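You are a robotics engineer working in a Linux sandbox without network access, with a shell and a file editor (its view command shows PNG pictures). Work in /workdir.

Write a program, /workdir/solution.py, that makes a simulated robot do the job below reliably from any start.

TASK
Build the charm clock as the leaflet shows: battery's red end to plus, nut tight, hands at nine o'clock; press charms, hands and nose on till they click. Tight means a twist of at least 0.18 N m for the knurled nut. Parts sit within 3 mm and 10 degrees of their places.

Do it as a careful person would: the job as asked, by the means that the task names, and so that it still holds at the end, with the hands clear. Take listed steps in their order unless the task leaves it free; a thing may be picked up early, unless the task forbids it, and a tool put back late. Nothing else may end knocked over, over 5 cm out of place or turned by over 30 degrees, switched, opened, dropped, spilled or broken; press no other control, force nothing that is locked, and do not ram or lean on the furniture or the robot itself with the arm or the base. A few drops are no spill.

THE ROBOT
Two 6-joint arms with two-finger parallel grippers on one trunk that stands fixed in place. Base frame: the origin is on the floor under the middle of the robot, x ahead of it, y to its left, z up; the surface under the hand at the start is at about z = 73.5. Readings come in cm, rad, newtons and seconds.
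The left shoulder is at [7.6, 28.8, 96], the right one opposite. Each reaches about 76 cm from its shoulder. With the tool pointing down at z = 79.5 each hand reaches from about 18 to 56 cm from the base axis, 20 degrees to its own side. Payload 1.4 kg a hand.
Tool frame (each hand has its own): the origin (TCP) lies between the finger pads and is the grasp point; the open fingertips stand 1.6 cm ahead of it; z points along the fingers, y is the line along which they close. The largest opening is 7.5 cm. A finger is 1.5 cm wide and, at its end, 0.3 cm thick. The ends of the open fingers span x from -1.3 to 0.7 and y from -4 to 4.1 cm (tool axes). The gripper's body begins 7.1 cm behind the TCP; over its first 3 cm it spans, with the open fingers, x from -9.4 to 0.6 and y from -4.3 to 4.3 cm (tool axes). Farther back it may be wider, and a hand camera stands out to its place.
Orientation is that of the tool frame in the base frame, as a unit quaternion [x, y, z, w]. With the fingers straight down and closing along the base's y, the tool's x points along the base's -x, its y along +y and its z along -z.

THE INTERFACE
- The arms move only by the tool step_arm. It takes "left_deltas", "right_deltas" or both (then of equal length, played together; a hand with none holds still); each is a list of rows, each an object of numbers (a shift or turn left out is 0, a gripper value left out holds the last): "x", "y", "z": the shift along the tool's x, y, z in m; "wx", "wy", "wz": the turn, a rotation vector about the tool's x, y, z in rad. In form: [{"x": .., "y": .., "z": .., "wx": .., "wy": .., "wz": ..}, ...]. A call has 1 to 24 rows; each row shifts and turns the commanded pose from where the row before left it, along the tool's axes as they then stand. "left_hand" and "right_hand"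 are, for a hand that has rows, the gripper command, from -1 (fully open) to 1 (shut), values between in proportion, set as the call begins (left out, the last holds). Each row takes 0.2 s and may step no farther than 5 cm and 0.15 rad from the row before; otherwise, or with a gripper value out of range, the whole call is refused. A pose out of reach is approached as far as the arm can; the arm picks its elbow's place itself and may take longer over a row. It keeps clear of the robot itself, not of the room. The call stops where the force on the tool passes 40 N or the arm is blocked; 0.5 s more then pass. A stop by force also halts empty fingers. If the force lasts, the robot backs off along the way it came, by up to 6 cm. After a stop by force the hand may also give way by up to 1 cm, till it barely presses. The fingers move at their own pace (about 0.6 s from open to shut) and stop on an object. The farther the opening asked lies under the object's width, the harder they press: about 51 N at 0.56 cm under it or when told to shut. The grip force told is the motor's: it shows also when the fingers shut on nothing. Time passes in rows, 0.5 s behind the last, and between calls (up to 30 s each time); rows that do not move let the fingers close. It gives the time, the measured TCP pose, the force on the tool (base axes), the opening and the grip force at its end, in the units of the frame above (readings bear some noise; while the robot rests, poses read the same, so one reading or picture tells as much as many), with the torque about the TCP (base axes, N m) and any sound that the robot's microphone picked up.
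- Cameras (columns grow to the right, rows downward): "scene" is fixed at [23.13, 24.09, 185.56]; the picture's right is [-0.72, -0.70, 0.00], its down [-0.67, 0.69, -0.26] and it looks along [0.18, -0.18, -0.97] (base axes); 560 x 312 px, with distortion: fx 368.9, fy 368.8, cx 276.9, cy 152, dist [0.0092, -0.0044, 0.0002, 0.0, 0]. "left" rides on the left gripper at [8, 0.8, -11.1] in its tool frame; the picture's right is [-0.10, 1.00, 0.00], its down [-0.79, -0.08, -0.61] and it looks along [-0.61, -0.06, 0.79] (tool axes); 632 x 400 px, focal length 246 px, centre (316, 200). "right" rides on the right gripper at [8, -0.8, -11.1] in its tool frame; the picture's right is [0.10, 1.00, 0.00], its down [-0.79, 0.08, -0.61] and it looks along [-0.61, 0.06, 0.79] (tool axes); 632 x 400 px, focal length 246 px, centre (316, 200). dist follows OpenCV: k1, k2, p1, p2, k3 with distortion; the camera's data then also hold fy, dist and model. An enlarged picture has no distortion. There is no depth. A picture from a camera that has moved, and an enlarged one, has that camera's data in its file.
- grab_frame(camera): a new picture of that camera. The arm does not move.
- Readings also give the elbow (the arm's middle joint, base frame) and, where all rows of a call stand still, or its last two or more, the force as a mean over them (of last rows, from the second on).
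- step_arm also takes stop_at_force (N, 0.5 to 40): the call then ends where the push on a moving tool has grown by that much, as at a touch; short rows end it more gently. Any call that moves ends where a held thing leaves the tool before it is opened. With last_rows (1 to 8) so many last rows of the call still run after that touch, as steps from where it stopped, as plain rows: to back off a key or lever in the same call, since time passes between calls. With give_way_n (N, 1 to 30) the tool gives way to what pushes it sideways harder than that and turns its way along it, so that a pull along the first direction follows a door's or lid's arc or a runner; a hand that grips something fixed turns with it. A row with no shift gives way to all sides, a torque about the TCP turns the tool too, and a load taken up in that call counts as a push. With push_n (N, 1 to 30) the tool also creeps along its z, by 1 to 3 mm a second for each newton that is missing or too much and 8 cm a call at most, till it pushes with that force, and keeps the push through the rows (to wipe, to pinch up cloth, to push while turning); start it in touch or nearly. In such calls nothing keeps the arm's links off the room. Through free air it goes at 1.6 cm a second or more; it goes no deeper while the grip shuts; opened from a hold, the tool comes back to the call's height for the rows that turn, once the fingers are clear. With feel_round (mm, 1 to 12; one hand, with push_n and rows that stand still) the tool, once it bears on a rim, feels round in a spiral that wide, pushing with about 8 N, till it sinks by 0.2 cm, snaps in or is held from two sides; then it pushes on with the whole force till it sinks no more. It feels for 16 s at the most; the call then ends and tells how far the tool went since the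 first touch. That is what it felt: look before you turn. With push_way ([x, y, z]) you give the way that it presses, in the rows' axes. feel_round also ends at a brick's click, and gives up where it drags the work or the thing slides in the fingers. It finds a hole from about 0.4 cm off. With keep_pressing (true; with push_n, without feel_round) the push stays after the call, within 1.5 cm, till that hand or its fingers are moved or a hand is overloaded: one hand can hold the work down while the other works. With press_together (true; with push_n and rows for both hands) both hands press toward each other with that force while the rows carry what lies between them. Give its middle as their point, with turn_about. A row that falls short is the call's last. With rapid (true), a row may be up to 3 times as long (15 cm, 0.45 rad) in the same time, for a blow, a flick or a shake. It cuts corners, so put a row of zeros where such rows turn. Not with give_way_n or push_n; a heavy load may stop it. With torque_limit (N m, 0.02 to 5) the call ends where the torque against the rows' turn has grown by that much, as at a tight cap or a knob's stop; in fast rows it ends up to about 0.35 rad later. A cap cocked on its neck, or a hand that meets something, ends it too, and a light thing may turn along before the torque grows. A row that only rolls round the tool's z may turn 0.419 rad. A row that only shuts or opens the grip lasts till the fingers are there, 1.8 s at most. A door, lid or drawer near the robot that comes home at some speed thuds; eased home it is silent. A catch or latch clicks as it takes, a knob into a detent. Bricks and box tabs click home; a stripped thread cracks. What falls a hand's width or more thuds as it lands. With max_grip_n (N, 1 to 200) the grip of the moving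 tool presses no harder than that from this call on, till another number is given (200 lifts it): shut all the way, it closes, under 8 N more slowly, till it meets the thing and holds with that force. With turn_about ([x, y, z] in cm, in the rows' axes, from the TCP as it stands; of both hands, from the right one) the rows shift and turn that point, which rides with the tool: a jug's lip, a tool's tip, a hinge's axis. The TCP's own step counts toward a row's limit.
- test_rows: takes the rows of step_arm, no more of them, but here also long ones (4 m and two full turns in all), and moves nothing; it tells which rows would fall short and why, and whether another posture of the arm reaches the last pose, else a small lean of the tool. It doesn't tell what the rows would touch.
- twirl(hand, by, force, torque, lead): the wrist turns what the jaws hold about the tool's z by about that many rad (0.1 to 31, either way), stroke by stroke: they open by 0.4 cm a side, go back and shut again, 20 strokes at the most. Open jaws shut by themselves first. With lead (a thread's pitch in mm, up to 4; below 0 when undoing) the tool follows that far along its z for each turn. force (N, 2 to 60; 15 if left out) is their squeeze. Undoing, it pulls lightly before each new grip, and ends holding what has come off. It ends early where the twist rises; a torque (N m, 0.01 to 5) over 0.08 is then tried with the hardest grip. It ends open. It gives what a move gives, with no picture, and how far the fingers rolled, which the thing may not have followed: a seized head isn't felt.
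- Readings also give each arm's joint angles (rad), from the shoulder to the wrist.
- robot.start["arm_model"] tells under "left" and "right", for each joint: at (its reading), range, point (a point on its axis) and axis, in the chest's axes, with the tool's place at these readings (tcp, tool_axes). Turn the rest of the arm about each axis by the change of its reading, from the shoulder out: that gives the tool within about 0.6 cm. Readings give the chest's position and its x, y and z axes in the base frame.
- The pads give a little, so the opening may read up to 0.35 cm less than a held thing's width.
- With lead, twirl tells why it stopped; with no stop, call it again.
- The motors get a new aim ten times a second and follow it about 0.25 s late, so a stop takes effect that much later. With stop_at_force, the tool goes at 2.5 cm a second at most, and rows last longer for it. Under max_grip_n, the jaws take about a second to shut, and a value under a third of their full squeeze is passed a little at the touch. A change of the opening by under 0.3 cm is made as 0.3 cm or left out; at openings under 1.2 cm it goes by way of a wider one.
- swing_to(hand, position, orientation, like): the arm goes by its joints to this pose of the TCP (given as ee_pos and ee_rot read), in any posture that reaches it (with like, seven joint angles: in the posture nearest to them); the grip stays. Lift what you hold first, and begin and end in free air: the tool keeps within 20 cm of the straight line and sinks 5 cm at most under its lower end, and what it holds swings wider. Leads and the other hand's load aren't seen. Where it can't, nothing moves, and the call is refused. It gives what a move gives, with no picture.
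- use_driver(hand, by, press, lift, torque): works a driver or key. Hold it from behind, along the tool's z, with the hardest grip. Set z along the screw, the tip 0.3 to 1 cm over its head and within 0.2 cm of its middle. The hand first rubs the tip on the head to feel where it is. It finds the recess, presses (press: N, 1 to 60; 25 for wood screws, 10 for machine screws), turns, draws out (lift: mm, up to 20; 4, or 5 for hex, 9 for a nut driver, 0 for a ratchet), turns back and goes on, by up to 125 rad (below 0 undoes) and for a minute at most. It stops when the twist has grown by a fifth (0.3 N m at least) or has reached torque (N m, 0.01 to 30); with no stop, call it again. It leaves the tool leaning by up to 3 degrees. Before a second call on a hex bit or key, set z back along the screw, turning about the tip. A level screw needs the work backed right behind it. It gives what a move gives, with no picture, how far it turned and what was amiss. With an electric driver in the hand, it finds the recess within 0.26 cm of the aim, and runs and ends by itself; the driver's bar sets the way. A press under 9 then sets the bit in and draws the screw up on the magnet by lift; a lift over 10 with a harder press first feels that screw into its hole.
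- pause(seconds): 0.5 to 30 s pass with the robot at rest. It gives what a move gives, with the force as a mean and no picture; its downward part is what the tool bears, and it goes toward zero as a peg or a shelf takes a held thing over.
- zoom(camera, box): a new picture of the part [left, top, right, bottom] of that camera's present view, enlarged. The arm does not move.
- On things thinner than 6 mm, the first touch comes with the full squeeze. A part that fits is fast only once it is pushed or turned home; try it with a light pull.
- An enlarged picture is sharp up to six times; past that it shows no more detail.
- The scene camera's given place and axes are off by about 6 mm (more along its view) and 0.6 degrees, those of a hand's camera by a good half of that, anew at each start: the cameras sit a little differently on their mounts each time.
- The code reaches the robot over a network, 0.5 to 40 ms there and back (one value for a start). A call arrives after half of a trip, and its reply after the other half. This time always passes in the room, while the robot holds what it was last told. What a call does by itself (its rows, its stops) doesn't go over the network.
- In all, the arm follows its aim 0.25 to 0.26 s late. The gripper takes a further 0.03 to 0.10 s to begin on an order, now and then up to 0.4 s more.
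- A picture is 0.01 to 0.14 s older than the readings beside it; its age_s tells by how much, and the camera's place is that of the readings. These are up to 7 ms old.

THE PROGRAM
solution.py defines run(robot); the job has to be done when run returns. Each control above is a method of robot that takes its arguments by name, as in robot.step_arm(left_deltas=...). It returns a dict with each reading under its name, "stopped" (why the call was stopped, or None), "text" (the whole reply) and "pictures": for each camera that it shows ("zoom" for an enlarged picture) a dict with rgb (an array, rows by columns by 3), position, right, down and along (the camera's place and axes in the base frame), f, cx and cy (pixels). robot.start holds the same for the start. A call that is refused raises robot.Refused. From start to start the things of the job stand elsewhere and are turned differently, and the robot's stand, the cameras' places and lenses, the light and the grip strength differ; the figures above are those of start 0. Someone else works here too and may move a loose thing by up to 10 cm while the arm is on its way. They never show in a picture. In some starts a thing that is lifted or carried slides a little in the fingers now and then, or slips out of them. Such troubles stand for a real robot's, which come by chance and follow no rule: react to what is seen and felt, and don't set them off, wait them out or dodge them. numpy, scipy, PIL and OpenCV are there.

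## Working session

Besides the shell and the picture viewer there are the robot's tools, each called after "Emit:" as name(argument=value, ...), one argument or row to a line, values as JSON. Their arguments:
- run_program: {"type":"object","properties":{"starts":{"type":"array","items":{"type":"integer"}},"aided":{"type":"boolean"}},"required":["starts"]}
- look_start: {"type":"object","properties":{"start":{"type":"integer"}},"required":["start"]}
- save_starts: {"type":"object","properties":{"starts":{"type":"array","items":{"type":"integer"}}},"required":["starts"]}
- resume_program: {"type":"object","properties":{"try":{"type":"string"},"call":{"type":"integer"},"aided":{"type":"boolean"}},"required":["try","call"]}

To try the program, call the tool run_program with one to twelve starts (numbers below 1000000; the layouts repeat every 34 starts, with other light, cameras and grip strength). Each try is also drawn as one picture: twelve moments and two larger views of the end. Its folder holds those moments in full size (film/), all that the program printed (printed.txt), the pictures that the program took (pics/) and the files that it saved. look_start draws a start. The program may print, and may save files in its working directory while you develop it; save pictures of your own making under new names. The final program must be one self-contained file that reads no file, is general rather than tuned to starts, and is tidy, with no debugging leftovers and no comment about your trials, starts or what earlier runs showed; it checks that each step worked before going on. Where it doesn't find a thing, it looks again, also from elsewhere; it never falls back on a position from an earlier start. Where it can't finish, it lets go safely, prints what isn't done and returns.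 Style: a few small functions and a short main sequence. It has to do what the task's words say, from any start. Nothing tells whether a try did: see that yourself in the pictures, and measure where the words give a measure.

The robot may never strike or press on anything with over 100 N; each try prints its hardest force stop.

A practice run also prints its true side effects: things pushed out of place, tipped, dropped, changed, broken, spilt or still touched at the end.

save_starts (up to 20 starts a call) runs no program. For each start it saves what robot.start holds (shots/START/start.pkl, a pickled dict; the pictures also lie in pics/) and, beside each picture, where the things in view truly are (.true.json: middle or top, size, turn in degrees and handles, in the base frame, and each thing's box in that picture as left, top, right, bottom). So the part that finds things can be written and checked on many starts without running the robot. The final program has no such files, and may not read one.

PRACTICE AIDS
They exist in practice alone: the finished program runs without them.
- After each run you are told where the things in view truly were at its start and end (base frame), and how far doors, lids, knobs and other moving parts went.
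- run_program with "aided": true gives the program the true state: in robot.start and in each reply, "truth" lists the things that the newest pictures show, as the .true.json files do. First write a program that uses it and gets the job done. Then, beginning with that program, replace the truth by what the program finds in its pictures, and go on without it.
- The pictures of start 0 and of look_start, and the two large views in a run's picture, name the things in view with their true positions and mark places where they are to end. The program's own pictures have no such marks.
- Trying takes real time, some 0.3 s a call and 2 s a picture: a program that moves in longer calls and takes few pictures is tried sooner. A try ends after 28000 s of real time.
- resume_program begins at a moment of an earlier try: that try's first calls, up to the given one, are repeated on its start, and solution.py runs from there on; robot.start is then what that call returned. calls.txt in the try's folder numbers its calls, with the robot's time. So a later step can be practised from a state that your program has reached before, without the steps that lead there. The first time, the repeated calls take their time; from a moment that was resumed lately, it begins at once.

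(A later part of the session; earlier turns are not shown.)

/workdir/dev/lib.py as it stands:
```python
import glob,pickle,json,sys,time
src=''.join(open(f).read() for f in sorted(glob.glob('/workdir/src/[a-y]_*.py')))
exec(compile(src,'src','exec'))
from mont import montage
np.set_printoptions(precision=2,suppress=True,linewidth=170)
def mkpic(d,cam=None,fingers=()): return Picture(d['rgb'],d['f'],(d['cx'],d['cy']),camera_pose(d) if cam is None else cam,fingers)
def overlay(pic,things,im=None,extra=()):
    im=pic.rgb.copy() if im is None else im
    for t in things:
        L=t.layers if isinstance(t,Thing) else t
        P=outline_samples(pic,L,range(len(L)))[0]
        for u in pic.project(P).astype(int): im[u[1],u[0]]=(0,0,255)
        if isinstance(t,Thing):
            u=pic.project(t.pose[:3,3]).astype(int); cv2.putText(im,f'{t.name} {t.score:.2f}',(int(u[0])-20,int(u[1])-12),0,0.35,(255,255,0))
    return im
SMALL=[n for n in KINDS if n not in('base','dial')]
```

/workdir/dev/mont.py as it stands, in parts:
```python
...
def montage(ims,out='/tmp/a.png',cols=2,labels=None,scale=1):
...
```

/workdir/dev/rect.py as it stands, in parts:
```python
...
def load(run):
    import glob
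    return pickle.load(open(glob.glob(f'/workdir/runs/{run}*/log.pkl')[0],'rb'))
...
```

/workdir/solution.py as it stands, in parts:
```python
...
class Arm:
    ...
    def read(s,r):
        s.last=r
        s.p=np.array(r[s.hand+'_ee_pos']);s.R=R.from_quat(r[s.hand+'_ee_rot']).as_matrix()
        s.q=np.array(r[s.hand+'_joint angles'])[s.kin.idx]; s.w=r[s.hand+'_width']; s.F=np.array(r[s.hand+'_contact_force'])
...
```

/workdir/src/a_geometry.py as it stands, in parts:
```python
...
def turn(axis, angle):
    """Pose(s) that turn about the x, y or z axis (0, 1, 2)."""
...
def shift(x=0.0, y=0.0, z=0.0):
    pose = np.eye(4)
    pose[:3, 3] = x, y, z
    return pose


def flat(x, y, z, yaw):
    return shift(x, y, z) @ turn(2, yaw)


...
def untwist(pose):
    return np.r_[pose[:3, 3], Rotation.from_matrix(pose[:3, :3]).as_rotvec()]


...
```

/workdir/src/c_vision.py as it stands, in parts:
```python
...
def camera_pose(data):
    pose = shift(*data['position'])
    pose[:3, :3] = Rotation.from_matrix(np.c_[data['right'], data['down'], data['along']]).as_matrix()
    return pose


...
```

View /workdir/start0/pics/000_scene.png

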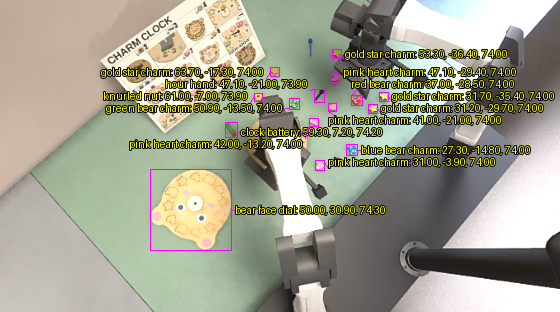

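```bash
cd /workdir; cat dev/rect.py dev/mont.py dev/pfit.py; cat shots/0/pics/*scene.true.json | head -60; python -c "
import pickle
for r in ['005','006','007']:
    L=pickle.load(open(f'runs/{r}_start0/log.pkl','rb'))
    print(r,[(i,e['tag']) for i,e in enumerate(L) if e['kind']=='pic'])
"
```

```text
from kin0 import *
from mont import *
def rectify(pics,c,half,z,res,yaw=0,T=None):
    """top view: image right = local x, up = local y. T: (R,t) local->pic frame"""
    g=np.arange(-half,half,res)+res/2
    X,Y=np.meshgrid(g,-g)
    P=np.stack([X,Y,0*X],-1)
    if T is None: P=P@rz(yaw).T+[c[0],c[1],z]
    else: P=(P+[c[0],c[1],z])@T[0].T+T[1]
    out=np.zeros(X.shape+(3,),np.uint8)
    for p in pics:
        uv=proj(p,P).astype(np.float32)-0.5
        h,w=p['rgb'].shape[:2]
        ok=(uv[...,0]>1)&(uv[...,0]<w-2)&(uv[...,1]>1)&(uv[...,1]<h-2)
        im=cv2.remap(p['rgb'],uv[...,0],uv[...,1],cv2.INTER_CUBIC)
        out[ok]=im[ok]
    return out
def load(run):
    import glob
    return pickle.load(open(glob.glob(f'/workdir/runs/{run}*/log.pkl')[0],'rb'))
def tagged(L,t): return [l['pic'] for l in L if l['kind']=='pic' and l['tag']==t]
def grid(im,half,step=1,c=(0,0)):
    im=im.copy();n=im.shape[0];s=n/(2*half)
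    for a in np.arange(np.ceil((c[0]-half)/step)*step,c[0]+half,step):
        u=int(round((a-c[0]+half)*s-.5)); im[::4,u:u+1]=(0,0,255); cv2.putText(im,f'{a:g}',(u+2,10),0,0.35,(0,0,255))
    for a in np.arange(np.ceil((c[1]-half)/step)*step,c[1]+half,step):
        v=int(round((half-(a-c[1]))*s-.5)); im[v:v+1,::4]=(0,0,255); cv2.putText(im,f'{a:g}',(0,v-2),0,0.35,(0,0,255))
    return im
import pickle,sys,numpy as np,cv2
from PIL import Image
def montage(ims,out='/tmp/a.png',cols=2,labels=None,scale=1):
    h=max(i.shape[0] for i in ims);w=max(i.shape[1] for i in ims)
    n=len(ims);rows=(n+cols-1)//cols
    W=np.zeros((rows*h,cols*w,3),np.uint8)
    for k,i in enumerate(ims):
        i=i.copy()
        if i.ndim==2: i=np.dstack([i]*3)
        if labels: cv2.putText(i,str(labels[k]),(4,16),0,0.55,(255,255,0),2 if scale<0.7 else 1)
        W[(k//cols)*h:(k//cols)*h+i.shape[0],(k%cols)*w:(k%cols)*w+i.shape[1]]=i
    if scale!=1: W=cv2.resize(W,None,fx=scale,fy=scale,interpolation=cv2.INTER_AREA)
    Image.fromarray(W).save(out)
from core0 import *
import core0
def bary(model,X,K):
    """find for each sample the segment (a,b,t) of the model's points on which it lies"""
    out=np.zeros((len(X),3)); off=0
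    best=np.full(len(X),1e9)
    return None
def outline_idx(pic,model,T,gap=4):
    H,W=pic['rgb'].shape[:2]
    lab=np.full((H,W),-1,np.int16); A=[];N=[];K=[];off=0
    for k,(col,pieces,use) in enumerate(model):
        for P in pieces:
            o=off;off+=len(P)
            Q=app(T,P)
            if ((Q-pic['position'])@pic['along']).min()<0.5: continue
            uv=proj(pic,Q)
            if (uv.max(0)<0).any() or (uv.min(0)>[W,H]).any(): continue
            h=cv2.convexHull(uv.astype(np.float32),returnPoints=False)[:,0]
            cv2.fillConvexPoly(lab,np.round((uv[h]-.5)*16).astype(np.int32),k,shift=4)
            if not use: continue
            a,b=h,np.roll(h,-1); d=uv[b]-uv[a]; ln=np.linalg.norm(d,axis=1)+1e-9
            cs=np.r_[0,np.cumsum(ln)]; s=np.arange(gap/2,cs[-1],gap); i=np.searchsorted(cs,s)-1
            A.append(np.c_[a[i]+o,b[i]+o,(s-cs[i])/ln[i]]); N.append(np.c_[d[i,1],-d[i,0]]/ln[i,None]); K.append(np.full(len(i),k))
    if not A: return None
    A,N,K=np.vstack(A),np.vstack(N),np.concatenate(K)
    uv=proj(pic,app(T,pts(allp(model),A)))
    ok=((uv>4)&(uv<[W-4,H-4])).all(1); A,N,K,uv=A[ok],N[ok],K[ok],uv[ok]
    at=lambda o: lab[(uv[:,1]+o*N[:,1]).astype(int),(uv[:,0]+o*N[:,0]).astype(int)]
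    O=at(1.6); ok=(at(-1.3)==K)&(O<K)
    if not ok.any(): return None
    return A[ok],N[ok],K[ok],O[ok],uv[ok]
def allp(model): return np.vstack([P for m in model for P in m[1]])
def pts(Pa,A): return Pa[A[:,0].astype(int)]*(1-A[:,2:])+Pa[A[:,1].astype(int)]*A[:,2:]
def pfit(make,p,keys,sets,bg,reaches=(6,4,3,3),psig=0.3):
    """sets: list of [pics,T,sig]"""
    p=dict(p);p0=np.array([p[k] for k in keys]);T0=[s[1] for s in sets];ns=len(sets)
    x=np.r_[np.zeros(6*ns),p0];x0=x.copy();sig=np.r_[np.concatenate([s[2] for s in sets]),np.ones(len(keys))*psig]
    for reach in reaches:
        model=make(p);cols=np.array([m[0] for m in model]+[bg],float);M=[]
        for n,s in enumerate(sets):
            for pic in s[0]:
                o=outline_idx(pic,model,T0[n]@delta(x[6*n:6*n+6]))
                if o is None: continue
                A,N,K,O,uv=o; d,w=edges(pic,uv,N,cols[K],cols[O],reach); M.append((n,pic,A,N,uv+d[:,None]*N,w,K))
        def res(x):
            Pa=allp(make(dict(p,**dict(zip(keys,x[6*ns:])))))
            Ts=[T0[n]@delta(x[6*n:6*n+6]) for n in range(ns)]
            return np.concatenate([((proj(pic,app(Ts[n],pts(Pa,A)))-E)*N).sum(1) for n,pic,A,N,E,w,K in M])
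        w0=np.concatenate([m[5] for m in M])
        for it in range(3):
            r=res(x);J=np.stack([(res(x+1e-4*e)-r)/1e-4 for e in np.eye(len(x))],1)
            c=max(0.6,reach/3*0.7**it);w=w0/(1+(r/c)**2)**2/(3*c)**2
            Hs=J.T@(J*w[:,None])+np.diag(1/sig**2)
            x=x-np.linalg.solve(Hs,J.T@(w*r)+(x-x0)/sig**2)
        p.update(zip(keys,x[6*ns:]))
    r=res(x);sd=np.sqrt(np.diag(np.linalg.inv(Hs)))[6*ns:]
    print('rms',np.sqrt(np.average(r**2,weights=w)).round(3),'inl',(w0*(abs(r)<1.5)).mean().round(2),' '.join(f'{k}={p[k]:.3f}'+('?' if s>0.02 else '') for k,s in zip(keys,sd)))
    return p,[[s[0],T0[n]@delta(x[6*n:6*n+6]),s[2]] for n,s in enumerate(sets)]
{"time_s": 0.0, "things": [{"name": "bear face dial", "centre": [50.0, 30.9, 74.3], "size": [21.4, 21.3, 1.7], "yaw": 17.0, "tilt": 0, "foot_top_z": [73.5, 75.2], "box": [150, 169, 231, 250]}, {"name": "clock battery", "centre": [59.3, 7.2, 74.2], "size": [4.9, 1.4, 1.4], "yaw": 167.0, "tilt": 0, "foot_top_z": [73.5, 74.9], "box": [225, 122, 237, 137]}, {"name": "knurled nut", "centre": [61.0, -7.0, 73.9], "size": [2.6, 2.5, 0.9], "yaw": -95.0, "tilt": 0, "foot_top_z": [73.5, 74.4], "box": [254, 93, 262, 101]}, {"name": "red bear charm", "centre": [37.0, -28.5, 74.0], "size": [3.2, 2.6, 1.1], "yaw": -106.0, "tilt": 0, "foot_top_z": [73.5, 74.6], "box": [351, 95, 362, 105]}, {"name": "pink heart charm", "centre": [31.0, -3.9, 74.0], "size": [2.8, 2.4, 1.1], "yaw": -55.0, "tilt": 0, "foot_top_z": [73.5, 74.6], "box": [315, 160, 324, 170]}, {"name": "gold star charm", "centre": [63.7, -17.3, 74.0], "size": [2.9, 2.8, 1.1], "yaw": -113.0, "tilt": 0, "foot_top_z": [73.5, 74.6], "box": [270, 67, 279, 76]}, {"name": "yellow bear charm", "centre": [44.7, -45.6, 74.0], "size": [3.2, 2.6, 1.1], "yaw": 15.0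, "tilt": 0, "foot_top_z": [73.5, 74.6]}, {"name": "gold star charm", "centre": [31.7, -35.4, 74.0], "size": [2.9, 2.8, 1.1], "yaw": -55.0, "tilt": 0, "foot_top_z": [73.5, 74.6], "box": [379, 92, 388, 101]}, {"name": "pink heart charm", "centre": [47.1, -29.4, 74.0], "size": [2.8, 2.4, 1.1], "yaw": -62.0, "tilt": 0, "foot_top_z": [73.5, 74.6], "box": [331, 74, 339, 82]}, {"name": "blue bear charm", "centre": [27.3, -14.8, 74.0], "size": [3.2, 2.6, 1.1], "yaw": -23.0, "tilt": 0, "foot_top_z": [73.5, 74.6], "box": [346, 144, 357, 155]}, {"name": "pink heart charm", "centre": [41.0, -21.0, 74.0], "size": [2.8, 2.4, 1.1], "yaw": -95.0, "tilt": 0, "foot_top_z": [73.5, 74.6], "box": [328, 103, 336, 111]}, {"name": "gold star charm", "centre": [31.2, -29.7, 74.0], "size": [2.9, 2.8, 1.1], "yaw": 100.0, "tilt": 0, "foot_top_z": [73.5, 74.6], "box": [368, 104, 377, 113]}, {"name": "green bear charm", "centre": [50.9, -13.5, 74.0], "size": [3.2, 2.6, 1.1], "yaw": -71.0, "tilt": 0, "foot_top_z": [73.5, 74.6], "box": [289, 98, 299, 109]}, {"name": "gold star charm", "centre": [53.3, -36.4, 74.0], "size": [2.9, 2.8, 1.1], "yaw": -90.0, "tilt": 0, "foot_top_z": [73.5, 74.6], "box": [332, 49, 341, 58]}, {"name": "pink heart charm", "centre": [42.0, -13.2, 74.0], "size": [2.8, 2.4, 1.1], "yaw": -116.0, "tilt": 0, "foot_top_z": [73.5, 74.6], "box": [309, 118, 318, 126]}, {"name": "hour hand", "centre": [47.1, -21.0, 73.9], "size": [4.9, 1.5, 0.8], "yaw": -83.0, "tilt": 0, "foot_top_z": [73.5, 74.3], "box": [314, 89, 324, 102]}]}005 [(3, 'base_side_full'), (4, 'base_side'), (8, 'clips_full'), (9, 'clips'), (12, 'dial_top_full'), (13, 'dial_top'), (16, 'dial_side_full'), (17, 'dial_side'), (21, 'dial_rim_full'), (22, 'dial_rim'), (26, 'battery_full'), (27, 'battery'), (31, 'nut_full'), (32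, 'nut'), (36, 'hour_full'), (37, 'hour'), (41, 'hour_side_full'), (42, 'hour_side'), (46, 'minute_side_full'), (47, 'minute_side'), (51, 'red_full'), (52, 'red'), (56, 'heart_full'), (57, 'heart'), (61, 'star_full'), (62, 'star'), (66, 'nose_full'), (67, 'nose'), (71, 'star_side_full'), (72, 'star_side'), (76, 'green_side_full'), (77, 'green_side')]
006 [(2, 'scene'), (3, 's_dial'), (4, 's_dial'), (5, 's_base'), (6, 's_base'), (7, 's_part'), (8, 's_part'), (9, 's_part'), (10, 's_part'), (11, 's_part'), (12, 's_part'), (14, 'dial0_full'), (15, 'dial0'), (16, 'dial0'), (17, 'dial0'), (18, 'dial0'), (19, 'dial0'), (20, 'dial0'), (22, 'dial1_full'), (23, 'dial1'), (24, 'dial1'), (25, 'dial1'), (26, 'dial1'), (27, 'dial1'), (28, 'dial1'), (30, 'cal'), (32, 'cal'), (34, 'cal'), (36, 'cal'), (38, 'cal'), (40, 'cal'), (42, 'cal'), (44, 'cal'), (46, 'cal'), (48, 'cal'), (50, 'cal'), (52, 'cal'), (54, 'cal'), (56, 'cal'), (58, 'cal'), (60, 'cal'), (62, 'cal'), (64, 'cal'), (66, 'cal'), (68, 'cal'), (70, 'cal'), (72, 'cal'), (74, 'cal'), (76, 'cal'), (78, 'cal'), (80, 'cal'), (82, 'cal'), (84, 'cal'), (86, 'cal'), (88, 'cal'), (90, 'cal'), (92, 'cal'), (94, 'cal'), (96, 'cal'), (98, 'cal'), (100, 'cal'), (105, 'small'), (107, 'small'), (109, 'small'), (111, 'small'), (113, 'small'), (115, 'small'), (117, 'small'), (119, 'small'), (121, 'small'), (123, 'small'), (125, 'small'), (127, 'small'), (129, 'small'), (132, 'base0_full'), (133, 'base0'), (134, 'base0'), (135, 'base0'), (136, 'base0'), (138, 'base1_full'), (139, 'base1'), (140, 'base1'), (141, 'base1'), (142, 'base1'), (145, 'base2_full'), (146, 'base2'), (147, 'base2'), (148, 'base2'), (149, 'base2'), (151, 'base3_full'), (152, 'base3'), (153, 'base3'), (154, 'base3'), (155, 'base3'), (158, 'fingers'), (160, 'fingers'), (162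, 'fingers'), (164, 'fingers')]
007 [(5, 'side'), (6, 'side'), (9, 'front'), (10, 'front'), (13, 'far'), (14, 'far')]
```

```bash
cd /workdir/dev; python -c "
from rect import *
L=load('005')
ims=[L[i]['pic']['rgb'] for i in (3,4,9,13,17,22)]
montage(ims,'/tmp/a.png',2,['base_side_full','base_side','clips','dial_top','dial_side','dial_rim'])
ims=[L[i]['pic']['rgb'] for i in (27,32,42,47,52,57,62,67,72)]
montage(ims,'/tmp/b.png',3,['bat','nut','hour','min','red','heart','star','nose','starside'],0.7)
"
```

```text
(no output)
```

View /tmp/a.png

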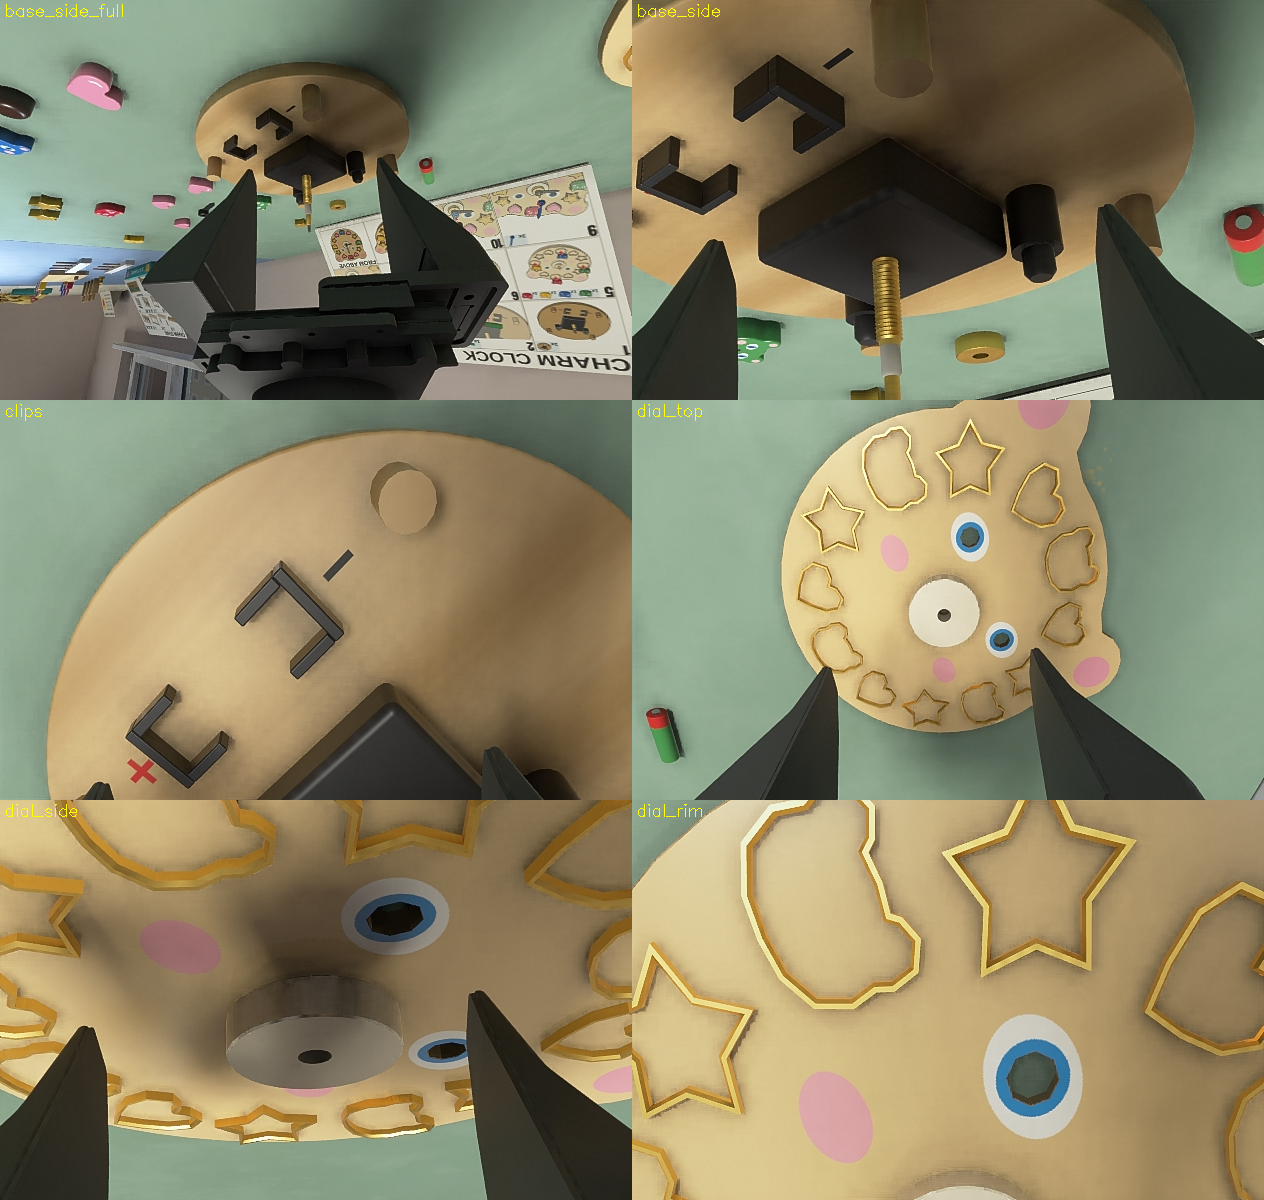

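View /tmp/b.png

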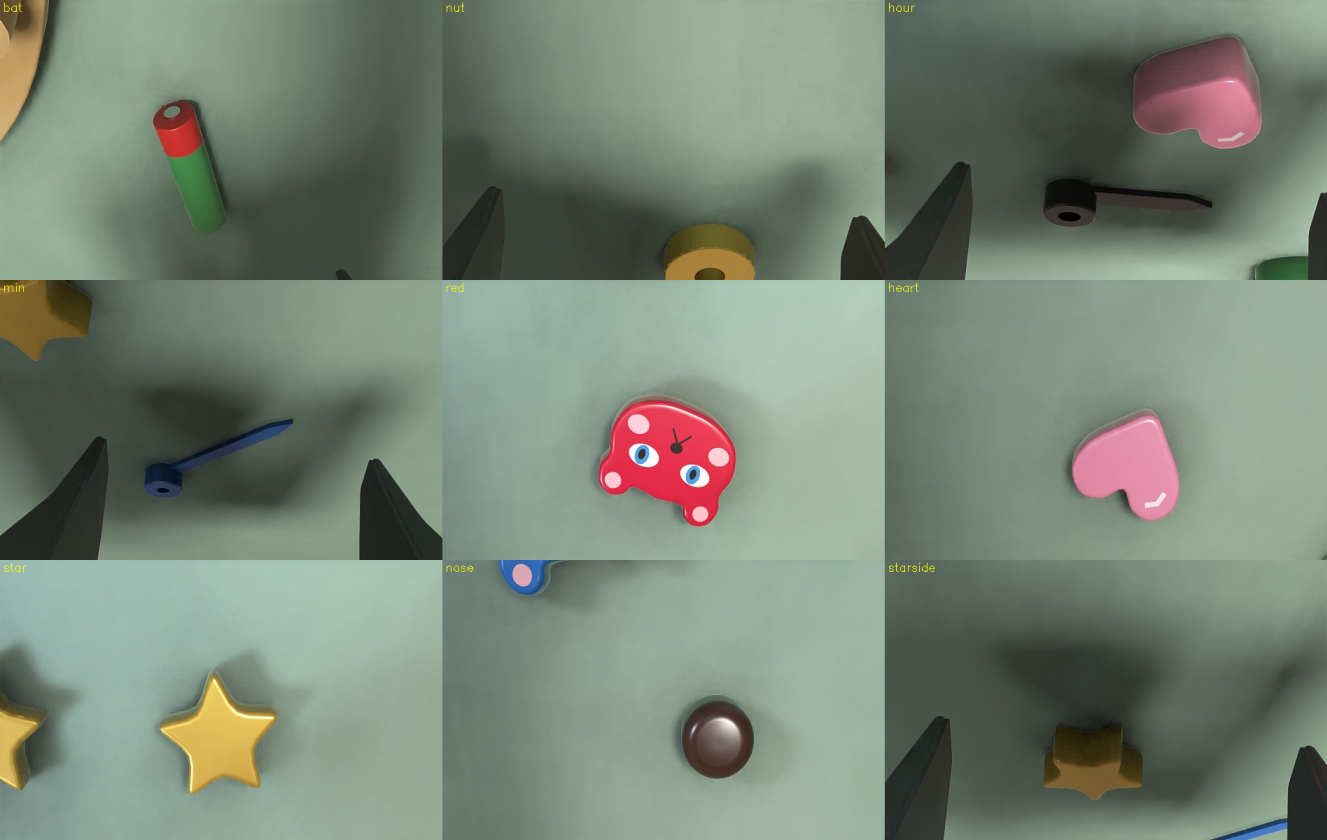

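```bash
cd /workdir/dev; cat e2.py | head -40; python -c "
from rect import *
L=load('006')
e=[l for l in L if l['kind']=='go'][5]
for k,v in e.items(): print(k,v)
p=L[30]['pic']; print({k:v for k,v in p.items() if k!='rgb'})
import pickle
s=pickle.load(open('/workdir/shots/3/start.pkl','rb')); print(s.keys()); print(s['arm_model']); print(s['chest position'], s['chest axes'])
print({k:v for k,v in s['pictures']['scene'].items() if k!='rgb'})
"
```

```text
CAM={'left':np.array([8,0.8,-11.1]),'right':np.array([8,-0.8,-11.1])}
def pose_for(a,X,pitch,dist,off,dyaw=0,roll=0):
    X=np.array(X,float)
    sh=np.array([6,30 if a.hand=='left' else -30])
    yaw=np.arctan2(*(X[:2]-sh)[::-1])+np.radians(dyaw)
    M=tool(yaw,np.radians(pitch),np.radians(roll))
    t=np.radians(37.7-off)
    d=M@np.array([-np.sin(t),0,np.cos(t)])
    p=X-d*dist-M@CAM[a.hand]
    q,e=a.kin.ik(p,M,a.q)
    return p,M,(e<0.1 and q[2]>0.45)
def view(a,X,pitch,dist,off=0,dyaw=0,roll=0,zmin=80):
    p,M,ok=pose_for(a,X,pitch,dist,off,dyaw,roll)
    if not ok or p[2]<zmin: return False
    r=a.go(p,M)
    if r['stopped']: print(r['stopped'])
    return True
def mosaic(a,pic,X,rad,k,tag,cam=None,W=632,H=400,z=0):
    P=proj(pic,np.array(X)+[[rad*np.cos(t),rad*np.sin(t),zz] for t in np.linspace(0,6.28,24) for zz in (0,z)])
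    lo=np.maximum(P.min(0),0);hi=np.minimum(P.max(0),[W,H])
    nx=int(np.ceil((hi[0]-lo[0])/(W/k)));ny=int(np.ceil((hi[1]-lo[1])/(H/k)))
    for i in range(nx):
        for j in range(ny):
            c=(lo+hi)/2+[(i-(nx-1)/2)*W/k*.98,(j-(ny-1)/2)*H/k*.98]
            a.snap(boxat(c,k,W,H),tag=tag,cam=cam)
def run(robot):
    L=Arm(robot,'left');Rr=Arm(robot,'right')
    Rr.go([18,-52,100],tool(-1.0));L.go([18,52,100],tool(1.0))
    pic=L.snap(cam='scene',tag='scene')
    mosaic(L,pic,[50,30.9,74],12,6,'s_dial','scene',560,312)
    mosaic(L,pic,[45.7,0.9,74],10.5,6,'s_base','scene',560,312)
    for X in ([59.3,7.2,74.2],[61,-7,74],[47.1,-21,74],[61,-32,74],[37,-28.5,74],[28,-11,74]):
        L.snap(boxat(proj(pic,X),6,560,312),cam='scene',tag='s_part')
    D=[50,30.9,74];B=[45.7,0.9,74.5]
    for n,args in enumerate([(0,27,17,0),(10,26,20,70)]):
        print(view(L,D,*args)); pic=L.snap(tag=f'dial{n}_full'); mosaic(L,pic,D,12,4,f'dial{n}')
    rng=np.random.default_rng(0);n=0
    while n<36:
        if view(L,D,rng.uniform(-10,35),rng.uniform(20,32),rng.uniform(5,20),rng.uniform(-100,100),rng.uniform(-15,15)):
            n+=1; pic=L.snap(boxat([316,130],1.5),tag='cal')
kind go
hand left
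cp [41.94477397 25.43984281 84.63350126]
cR [[-0.84375574 -0.28226417  0.45651198]
 [-0.1472103   0.9396337   0.30889746]
 [-0.51614473  0.19343074 -0.83437352]]
stopped None
text time: 19.2
left_ee_pos: [41.81, 25.78, 84.18]
left_ee_rot: [-0.11, 0.955, 0.124, 0.248]
left_contact_force: [-0.1, 1.2, -0.8]
left_wrist_torque: [0.0, -0.08, 0.0]
left_width: 7.5
left_grip_force: 0.0
left_joint angles: [0.255, 0.284, 0.0, 2.117, 0.34, 1.976, 0.401]
left_elbow: [15.1, 27.6, 121.31]
right_ee_pos: [17.99, -52.08, 99.85]
right_ee_rot: [0.481, 0.877, -0.004, 0.002]
right_contact_force: [-0.1, 1.0, -0.7]
right_wrist_torque: [-0.01, -0.04, -0.02]
right_width: 7.5
right_grip_force: 0.0
right_joint angles: [-1.059, 0.082, 0.0, 1.665, 1.386, 1.576, -0.056]
right_elbow: [8.0, -33.6, 122.3]
left joints allow a turn about the tool's z of: [2.618, -1.571]
chest position: [-0.01, 0.0, 96.01]
chest axes: [[1.0, 0.0, 0.0], [0.0, 1.0, 0.0], [0.0, 0.0, 1.0]]
time 19.2
left_ee_pos [41.81, 25.78, 84.18]
left_ee_rot [-0.11, 0.955, 0.124, 0.248]
left_contact_force [-0.1, 1.2, -0.8]
left_wrist_torque [0.0, -0.08, 0.0]
left_width 7.5
left_grip_force 0.0
left_joint angles [0.255, 0.284, 0.0, 2.117, 0.34, 1.976, 0.401]
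left_elbow [15.1, 27.6, 121.31]
right_ee_pos [17.99, -52.08, 99.85]
right_ee_rot [0.481, 0.877, -0.004, 0.002]
right_contact_force [-0.1, 1.0, -0.7]
right_wrist_torque [-0.01, -0.04, -0.02]
right_width 7.5
right_grip_force 0.0
right_joint angles [-1.059, 0.082, 0.0, 1.665, 1.386, 1.576, -0.056]
right_elbow [8.0, -33.6, 122.3]
left joints allow a turn about the tool's z of [2.618, -1.571]
chest position [-0.01, 0.0, 96.01]
chest axes [[1.0, 0.0, 0.0], [0.0, 1.0, 0.0], [0.0, 0.0, 1.0]]
{'position': array([48.3 , 48.87, 89.44]), 'right': array([ 0.9704, -0.1317,  0.2025]), 'down': array([-0.2415, -0.5567,  0.7948]), 'along': array([ 0.0081, -0.8202, -0.572 ]), 'f': 368.8, 'cx': 316.0, 'cy': 300.0, 'age_s': 0.037}
dict_keys(['stopped', 'text', 'time', 'left_ee_pos', 'left_ee_rot', 'left_contact_force', 'left_wrist_torque', 'left_width', 'left_grip_force', 'left_joint angles', 'left_elbow', 'right_ee_pos', 'right_ee_rot', 'right_contact_force', 'right_wrist_torque', 'right_width', 'right_grip_force', 'right_joint angles', 'right_elbow', 'chest position', 'chest axes', 'pictures', 'arm_model'])
{'left': {'at': [0.32638, 0.29583, 0.0, 1.58389, 1.25507, 1.56434, 0.32568], 'range': [[-2.58309, 3.01942], [-1.53589, 2.05949], [0.0, 0.0], [0.03491, 3.05433], [-1.53589, 1.53589], [0.03491, 3.10669], [-2.05949, 2.05949]], 'point': [[6.0, 30.0, -4.09], [7.89, 29.36, 0.0], [7.89, 29.36, 0.0], [15.18, 26.89, 25.25], [39.02, 18.82, 23.52], [42.81, 17.54, 16.15], [39.09, 18.78, 12.59]], 'axis': [[0.0, 0.0, -1.0], [0.3205, 0.9472, 0.0], [0.0, 0.0, 0.0], [0.3205, 0.9472, 0.0], [0.3205, 0.9472, 0.0], [0.9472, -0.3205, 0.0068], [-0.0044, 0.0083, 1.0]], 'slides': [False, False, False, False, False, False, False], 'tcp': [34.74, 18.67, -0.53], 'tool_axes': [[-1.0, 0.0005, -0.0044], [0.0006, 1.0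, -0.0083], [0.0044, -0.0083, -1.0]]}, 'right': {'at': [0.36984, 0.36128, 0.0, 1.4947, 1.27828, 1.5783, 0.36687], 'range': [[-2.58309, 3.01942], [-1.53589, 2.05949], [0.0, 0.0], [0.03491, 3.05433], [-1.53589, 1.53589], [0.03491, 3.10669], [-2.05949, 2.05949]], 'point': [[6.0, -30.0, -4.09], [7.86, -29.27, 0.0], [7.86, -29.27, 0.0], [16.57, -25.9, 24.69], [40.06, -16.79, 23.56], [43.79, -15.35, 16.19], [40.15, -16.79, 12.63]], 'axis': [[0.0, 0.0, 1.0], [-0.3615, 0.9324, 0.0], [0.0, 0.0, 0.0], [-0.3615, 0.9324, 0.0], [-0.3615, 0.9324, 0.0], [-0.9324, -0.3615, -0.0072], [0.0094, -0.0044, -0.9999]], 'slides': [False, False, False, False, False, False, False], 'tcp': [35.87, -16.86, -0.51], 'tool_axes': [[-1.0, -0.0029, -0.0094], [-0.0029, 1.0, -0.0045], [0.0094, -0.0044, -0.9999]]}}
[-0.0, 0.0, 96.0] [[1.0, -0.0004, 0.0], [0.0004, 1.0, 0.0], [0.0, 0.0, 1.0]]
{'position': array([ -8.27,  21.81, 210.04]), 'right': array([-0.241 , -0.9705,  0.    ]), 'down': array([-0.8969,  0.2227, -0.3821]), 'along': array([ 0.3708, -0.0921, -0.9241]), 'f': 425.0, 'cx': 276.9, 'cy': 152.0, 'fy': 425.0, 'dist': array([ 0.0092, -0.0044,  0.0002,  0.    ,  0.    ]), 'model': 'radial', 'age_s': 0.063}
```

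```bash
cd /workdir; cat > dev/kin1.py <<'EOF'
UPPER_ARM, FOREARM, FOREARM_BEND, WRIST = 26.4, np.hypot(24.5, 6), np.arctan2(6, 24.5), 7.4
FLANGE = turn(1, np.pi) @ shift(4.4, 0, 16.63)
SHOULDERS = {'left': shift(6, 30, 96), 'right': shift(6, -30, 96)}
def forward(side, joints):
    q = np.moveaxis(joints, -1, 0)
    return (SHOULDERS[side] @ turn(2, q[0]) @ shift(2) @ turn(1, q[1]) @ shift(z=UPPER_ARM) @ turn(1, q[2])
            @ shift(-6, 0, 24.5) @ turn(1, q[3]) @ shift(z=WRIST) @ turn(1, -np.pi) @ turn(0, q[4]) @ turn(2, q[5]) @ FLANGE)
def inverse(side, pose):
    wrist = inv(SHOULDERS[side]) @ pose @ inv(FLANGE)
    swing = np.arctan2(wrist[..., 1, 3], wrist[..., 0, 3])
    m = turn(2, -swing) @ wrist
    dip = np.pi + np.arctan2(m[..., 0, 2], m[..., 2, 2])
    out, up = m[..., 0, 3] - 2 - WRIST * np.sin(dip), m[..., 2, 3] - WRIST * np.cos(dip)
    bend = np.arccos(np.clip((out ** 2 + up ** 2 - UPPER_ARM ** 2 - FOREARM ** 2) / (2 * UPPER_ARM * FOREARM), -1, 1))
    lift = np.arctan2(out, up) - np.arctan2(FOREARM * np.sin(bend), UPPER_ARM + FOREARM * np.cos(bend))
    return np.stack([swing, lift, bend + FOREARM_BEND, dip - lift - bend - FOREARM_BEND,
                     np.arcsin(np.clip(-m[..., 1, 2],-1,1)), np.arctan2(m[..., 1, 0], m[..., 1, 1])], -1)
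def read_pose(reply, side):
    pose = shift(*reply[side + '_ee_pos'])
    pose[:3, :3] = Rotation.from_quat(reply[side + '_ee_rot']).as_matrix()
    return pose
def as_rows(poses):
    steps = [untwist(inv(a) @ b) * [.01, .01, .01, 1, 1, 1] for a, b in zip(poses, poses[1:])]
    return [dict(zip(('x', 'y', 'z', 'wx', 'wy', 'wz'), map(float, step))) for step in steps]
def tool(x,y,z,heading,pitch=0):
    return flat(x,y,z,heading)@turn(1,np.pi-pitch)
EOF
cat > dev/e4.py <<'EOF'
import pickle
def run(robot):
    LOG=[]
    for side,targets in (('left',[tool(46,0,84,-0.6,0.2),tool(58,0,84,-0.5,0.6)]),('right',[tool(45,-20,84,0.5,0.1)])):
        r=robot.start if side=='left' else r
        aim=read_pose(r,side); qa=inverse(side,aim)
        def go(q,n,still=1,tag=''):
            nonlocal qa,r
            P=forward(side,np.linspace(qa,q,n+1))
            r=robot.step_arm(**{side+'_deltas':as_rows(P)+[{'x':0}]*still}); qa=q
            LOG.append(dict(side=side,tag=tag,aim=q,q=inverse(side,read_pose(r,side)),raw=r[side+'_joint angles'],F=r[side+'_contact_force'],T=r[side+'_wrist_torque'],t=r['time'],pose=read_pose(r,side)))
        for T in targets:
            q0=inverse(side,T); go(q0,14,tag='big')
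            for sgn in (1,-1,1):
                for k in range(10): go(qa+sgn*np.array([.002,.002,.002,.005,.005,.005]),1,tag='ramp')
            rng=np.random.default_rng(0)
            for k in range(20): go(q0+rng.normal(size=6)*[.01,.01,.02,.03,.03,.03],2,tag='rand')
            for k in range(3): go(qa,1,tag='still')
        go(inverse(side,tool(18,52 if side=='left' else -52,100,1 if side=='left' else -1)),24,0)
    z=robot.zoom(camera='left',box=[100,100,300,200]); print(z.keys()); print(z['text'][-300:]); print({k:(v if k!='rgb' else v.shape) for k,v in z['pictures']['zoom'].items()})
    print(r['pictures'].keys())
    pickle.dump(LOG,open('log.pkl','wb'))
EOF
cat src/a_geometry.py dev/kin1.py dev/e4.py > solution.py
cd dev; python -c "
from lib import *
exec(open('kin1.py').read())
for k in range(3):
    s=pickle.load(open(f'/workdir/shots/{k}/start.pkl','rb'))
    for side in ('left','right'):
        P=read_pose(s,side); q=inverse(side,P); np.set_printoptions(precision=4)
        print(q,s[side+'_joint angles'],abs(forward(side,q)-P).max(), untwist(inv(P)@camera_pose(s['pictures'][side])), s['pictures'][side]['f'])
"
```

```text
[-0.6283  0.4228  1.4066  1.3013  0.0054  0.6223] [0.628, 0.421, 0.0, 1.408, 1.3, 1.576, 0.623] 7.105427357601002e-15 [  8.1435   0.7889 -11.0001  -0.4968  -0.546    1.6001] 245.9
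[ 0.2524  0.1924  1.5345  1.4041 -0.0069 -0.2524] [0.253, 0.192, 0.0, 1.534, 1.403, 1.578, 0.253] 1.4210854715202004e-14 [  7.9684  -0.8039 -11.0133  -0.5328  -0.482    1.415 ] 245.9
[-0.5416  0.2693  1.6167  1.2477 -0.0093  0.5376] [0.541, 0.271, 0.0, 1.616, 1.25, 1.562, 0.538] 1.4210854715202004e-14 [  8.0714   0.7655 -11.0263  -0.4963  -0.5461   1.6023] 245.9
[ 0.51    0.2206  1.458   1.4581  0.0087 -0.504 ] [0.51, 0.22, 0.0, 1.459, 1.457, 1.562, 0.504] 1.4210854715202004e-14 [  8.0053  -0.8115 -11.0489  -0.5336  -0.4834   1.4169] 245.9
[-0.5784  0.3319  1.5333  1.2663  0.0065  0.5724] [0.578, 0.332, 0.0, 1.534, 1.265, 1.576, 0.572] 1.4210854715202004e-14 [  8.0036   0.8216 -11.0068  -0.4953  -0.5487   1.6008] 245.9
[ 0.3242  0.2909  1.5863  1.2707 -0.0063 -0.3202] [0.325, 0.29, 0.0, 1.587, 1.271, 1.578, 0.321] 1.4210854715202004e-14 [  8.0873  -0.8062 -11.0315  -0.5333  -0.4862   1.4148] 245.9
```

Emit:
run_program(
  starts=[1],
)

```text
start 1: the program ran to its end; ended at 182 s after 165 calls; force stops 0; side effects: none; picture: runs/008_start1/film.png
truly, at the start (base frame, cm): bear face dial middle [46.5, 41.1, 74.3], turned -49.0 degrees; clock battery middle [70.0, 21.7, 74.2], turned -96.0 degrees; knurled nut middle [68.9, 11.7, 73.9], turned 171.0 degrees; red bear charm middle [44.0, -22.5, 74.0], turned -108.0 degrees; pink heart charm middle [43.5, -4.9, 74.0], turned -89.0 degrees; gold star charm middle [48.8, -4.9, 74.0], turned -90.0 degrees; yellow bear charm middle [35.8, -29.7, 74.0], turned -76.0 degrees; gold star charm middle [38.0, -15.2, 74.0], turned -177.0 degrees; pink heart charm middle [49.7, -19.5, 74.0], turned -104.0 degrees; blue bear charm middle [32.2, -1.2, 74.0], turned 17.0 degrees; pink heart charm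 middle [51.2, -10.9, 74.0], turned -90.0 degrees; gold star charm middle [45.0, -11.1, 74.0], turned -171.0 degrees; green bear charm middle [57.4, -5.8, 74.0], turned -115.0 degrees; gold star charm middle [51.1, -25.6, 74.0], turned -53.0 degrees; pink heart charm middle [38.3, -3.0, 74.0], turned -127.0 degrees; hour hand middle [66.9, -5.8, 73.9], turned -173.0 degrees
truly, at the end (base frame, cm): bear face dial middle [46.5, 41.1, 74.3], turned -49.0 degrees; clock battery middle [70.0, 21.7, 74.2], turned -96.0 degrees; knurled nut middle [68.9, 11.7, 73.9], turned 171.0 degrees; red bear charm middle [44.0, -22.5, 74.0], turned -108.0 degrees; pink heart charm middle [43.5, -4.9, 74.0], turned -89.0 degrees; gold star charm middle [48.8, -4.9, 74.0], turned -90.0 degrees; yellow bear charm middle [35.8, -29.7, 74.0], turned -76.0 degrees; gold star charm middle [38.0, -15.2, 74.0], turned -177.0 degrees; pink heart charm middle [49.7, -19.5, 74.0], turned -104.0 degrees; blue bear charm middle [32.2, -1.2, 74.0], turned 17.0 degrees; pink heart charm middle [51.2, -10.9, 74.0], turned -90.0 degrees; gold star charm middle [45.0, -11.1, 74.0], turned -171.0 degrees; green bear charm middle [57.4, -5.8, 74.0], turned -115.0 degrees; gold star charm middle [51.1, -25.6, 74.0], turned -53.0 degrees; pink heart charm middle [38.3, -3.0, 74.0], turned -127.0 degrees; hour hand middle [66.9, -5.8, 73.9], turned -173.0 degrees
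dict_keys(['stopped', 'text', '3.16 times; it has an f, cx and cy of its own', 'pictures'])
3.16 times; it has an f, cx and cy of its own
{'position': array([ 13.09,  45.79, 110.87]), 'right': array([-0.7849,  0.6196,  0.0084]), 'down': array([0.4944, 0.618 , 0.6113]), 'along': array([ 0.3735,  0.484 , -0.7914]), 'f': 777.1, 'cx': 682.6, 'cy': 358.0, 'age_s': 0.092, 'rgb': (400, 632, 3)}
dict_keys([])
```

```bash
cd /workdir/dev; cat > t.py <<'EOF'
from lib import *
L=pickle.load(open('/workdir/runs/008_start1/log.pkl','rb'))
try:
    import matplotlib; print('mpl')
except Exception as e: print(e)
np.set_printoptions(precision=1,suppress=True)
for i,l in enumerate(L[:55]):
    print(i,l['tag'],'d_aim',1000*(l['aim']-L[i-1]['aim']) if l['tag']!='ramp' else '', 'lag',1000*(l['aim']-l['q']),'F',l['F'])
EOF
python t.py
```

```text
No module named 'matplotlib'
0 big d_aim [ 418.1  924.  -791.8 -331.9    8.5  -19. ] lag [-3.5 13.  -7.1 -9.5  4.2 -5.5] F [-2.4, 0.9, -0.5]
1 ramp d_aim  lag [-2.4  3.6  7.8 -8.4  8.2  0.4] F [-2.1, 1.5, -1.0]
2 ramp d_aim  lag [-1.7  5.6  5.4 -6.2 11.5  4.4] F [-2.9, 0.8, 0.5]
3 ramp d_aim  lag [ 0.8  5.4  4.2 -5.3 13.2  6.6] F [-1.1, 0.7, -0.5]
4 ramp d_aim  lag [-0.7  4.3  8.7 -7.5  8.   5.7] F [-0.7, -0.2, -0.2]
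5 ramp d_aim  lag [ 1.3  4.8  8.7 -6.1 10.8  4.5] F [-0.4, 1.3, -0.5]
6 ramp d_aim  lag [ 3.  11.9 -0.1  5.6  6.3  2.4] F [1.1, -0.6, 0.3]
7 ramp d_aim  lag [ 4.1 11.   0.2  1.7  9.9  7.6] F [-0.9, 0.4, 0.2]
8 ramp d_aim  lag [ 2.8  9.3  6.3  1.2 12.4  7.8] F [0.8, 0.3, 0.2]
9 ramp d_aim  lag [ 4.5  8.8  7.8 -0.6  8.   9.1] F [-0.3, -0.7, 0.1]
10 ramp d_aim  lag [ 3.1  9.5 -1.7  1.1 10.1  6.6] F [-1.1, 0.6, 0.1]
11 ramp d_aim  lag [ 1.4  8.2 -4.9 -0.8  6.2  1.2] F [-0.6, 1.3, 0.3]
12 ramp d_aim  lag [-0.9  6.2  2.2 -8.   2.9 -3.4] F [1.6, -0.9, 0.2]
13 ramp d_aim  lag [-1.5  2.4  2.5 -4.4 -1.2 -7.3] F [-1.7, 0.4, -0.2]
14 ramp d_aim  lag [ 0.2 -2.9  6.5 -7.7 -5.6 -7.6] F [-0.6, 0.5, -0.2]
15 ramp d_aim  lag [ -2.6  -2.8   2.3 -10.4  -4.4  -5.8] F [-1.4, 1.1, 0.2]
16 ramp d_aim  lag [ -3.8  -4.5   1.9 -10.2  -7.4  -5.3] F [0.2, 0.5, 0.3]
17 ramp d_aim  lag [-5.5 -4.  -4.6 -7.9 -9.5 -4.4] F [0.0, -0.3, -0.5]
18 ramp d_aim  lag [-6.  -5.2 -7.1  0.2 -6.6 -7. ] F [0.8, -1.1, 0.8]
19 ramp d_aim  lag [-5.8 -7.5 -5.8 -5.8 -5.6 -6.4] F [-1.5, 0.5, -0.3]
20 ramp d_aim  lag [ -4.6  -9.9  -6.6  -5.1 -10.7  -7.6] F [-1.4, 0.1, 0.0]
21 ramp d_aim  lag [-3.4 -9.7 -0.7 -5.9 -4.2 -1.9] F [-1.2, 1.0, -0.7]
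22 ramp d_aim  lag [-2.3 -7.1 -7.9  5.  -0.5  1.5] F [-0.1, 1.1, -1.1]
23 ramp d_aim  lag [-1.5 -3.6 -7.9  4.2  4.7  5.2] F [-0.1, 0.6, -0.6]
24 ramp d_aim  lag [ 0.3 -3.4 -3.   4.9  6.3  6.8] F [0.6, -1.0, -0.3]
25 ramp d_aim  lag [ 1.  -1.6  0.4  0.9  7.2  4.5] F [-0.8, 0.8, -0.3]
26 ramp d_aim  lag [ 2.4  1.7 -0.5  6.8 10.1  6.4] F [-0.5, 1.0, -0.2]
27 ramp d_aim  lag [ 3.8  3.4 -1.3  2.3  4.3  5.6] F [-0.3, 0.3, 0.1]
28 ramp d_aim  lag [ 3.8  5.3 -7.8  8.8  7.5  6.3] F [0.6, -1.0, 1.3]
29 ramp d_aim  lag [ 2.7  7.3 -6.3  1.1 11.   7.9] F [-1.8, 1.7, 0.0]
30 ramp d_aim  lag [4.9 6.3 2.2 0.8 5.6 7. ] F [0.3, -0.6, 0.5]
31 rand d_aim [-18.7 -21.3  -7.2 -46.9 -66.1 -39.2] lag [ -6.4 -12.9   1.6 -15.5  -5.3  -6.9] F [0.6, -0.1, 0.0]
32 rand d_aim [ 11.8  10.8 -26.9 -41.1  -2.6  -9.6] lag [ 0.7 -1.  -4.5 -7.9 -5.8 -3.5] F [0.2, 0.4, -0.4]
33 rand d_aim [-36.3 -11.7 -10.8  16.    2.4 -10.7] lag [ -3.3 -11.6 -11.9   6.8  -2.9  -4.5] F [1.6, -2.3, -0.2]
34 rand d_aim [27.4 12.6 22.3 63.  -3.6 20. ] lag [ 2.7 -0.   2.8 11.1 -2.  11.3] F [1.9, -2.0, 0.4]
35 rand d_aim [  4.9  -9.5 -12.3 -68.6   6.2  -3.9] lag [ 4.4 -6.3 -9.5 -3.5  3.1  4. ] F [-1.3, 1.0, -0.5]
36 rand d_aim [-19.1  -3.   11.7  43.9  20.2   4.1] lag [ -8.2 -11.9   6.7  -0.9   8.8   7.6] F [0.5, -1.4, -0.4]
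37 rand d_aim [  3.6   0.8  18.9  28.6 -44.2  34.8] lag [-4.4 -9.6  4.8  5.  -7.5 10.1] F [1.6, -1.2, 0.0]
38 rand d_aim [ 20.    9.1 -10.4 -54.2  81.5  13.4] lag [  4.8   1.2 -10.4  -2.9  12.    7.1] F [-0.3, 0.6, -0.2]
39 rand d_aim [  4.6   5.3   1.9 -26.8 -43.9 -39.1] lag [ 4.4  4.9 -5.  -1.8 -7.2 -3.2] F [-0.7, -0.5, 0.5]
40 rand d_aim [-30.9  -9.2   1.4  57.1 -35.4 -39.5] lag [-5.4 -5.9  3.1  0.7 -6.6 -7.9] F [0.8, -0.9, 0.4]
41 rand d_aim [  8.5 -15.6  26.2 -35.8  45.4  12.1] lag [ -2.3 -15.7   6.3  -8.2  12.4   3.5] F [3.3, -2.6, 0.2]
42 rand d_aim [ 20.2  24.9 -22.1 -51.2  -8.3  28.3] lag [  3.7  10.5  -1.5 -11.4   2.    8.7] F [-2.5, 1.4, 0.8]
43 rand d_aim [ -5.8 -19.4  23.8  26.5 -21.4   7.5] lag [  0.5 -10.3  -2.3  10.6 -10.    5.1] F [1.7, -1.7, 0.2]
44 rand d_aim [ -9.5  26.2 -32.7  20.6   8.5 -60.8] lag [ -6.2  14.8 -11.5   6.3   2.3  -4.2] F [-2.2, 1.1, -0.1]
45 rand d_aim [-13.3 -13.7   7.9  57.8 -11.3  83.4] lag [-7.3 -2.7  4.6  9.5 -2.4 10.8] F [1.4, -1.2, 1.0]
46 rand d_aim [  9.9   9.4 -20.3 -60.9  30.1 -19.7] lag [-2.5  8.6 -9.3 -4.4 10.4  1.3] F [-0.8, -0.8, 0.4]
47 rand d_aim [  4.5 -21.6 -18.2 -20.    7.6  -1.3] lag [  1.2 -12.8  -6.2  -8.1  10.2  -1.4] F [-1.6, 0.6, -1.5]
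48 rand d_aim [ -3.3  -4.9  44.3   3.6 -36.5 -11.1] lag [  0.  -10.8   2.6   3.3  -7.1  -4.7] F [1.9, -2.7, 0.0]
49 rand d_aim [-20.9  14.6 -29.1  41.7  19.1 -12.6] lag [ -6.4  -0.1 -12.5   4.9   6.1  -2.3] F [-1.8, 2.6, -1.0]
50 rand d_aim [ 29.4 -11.4  40.1  18.5  27.6  28.9] lag [  6.6 -10.1  -5.4   8.7   7.6   5.7] F [1.7, -2.3, -0.3]
51 still d_aim [0. 0. 0. 0. 0. 0.] lag [ 6.4 -9.7 -6.4  9.4  7.6  5.9] F [1.5, -1.9, -0.5]
52 still d_aim [0. 0. 0. 0. 0. 0.] lag [  6.  -12.1  -1.5   5.    8.4   6.2] F [2.0, -1.0, -0.9]
53 still d_aim [0. 0. 0. 0. 0. 0.] lag [  5.7 -12.3  -1.2   4.9   8.4   6.5] F [1.7, -1.8, -0.5]
54 big d_aim [ 110.    55.5  -35.7 -462.4  -19.2  -55.5] lag [  4.1   6.5   6.8 -24.   -7.4  -7.9] F [-2.4, 0.7, 0.4]
```

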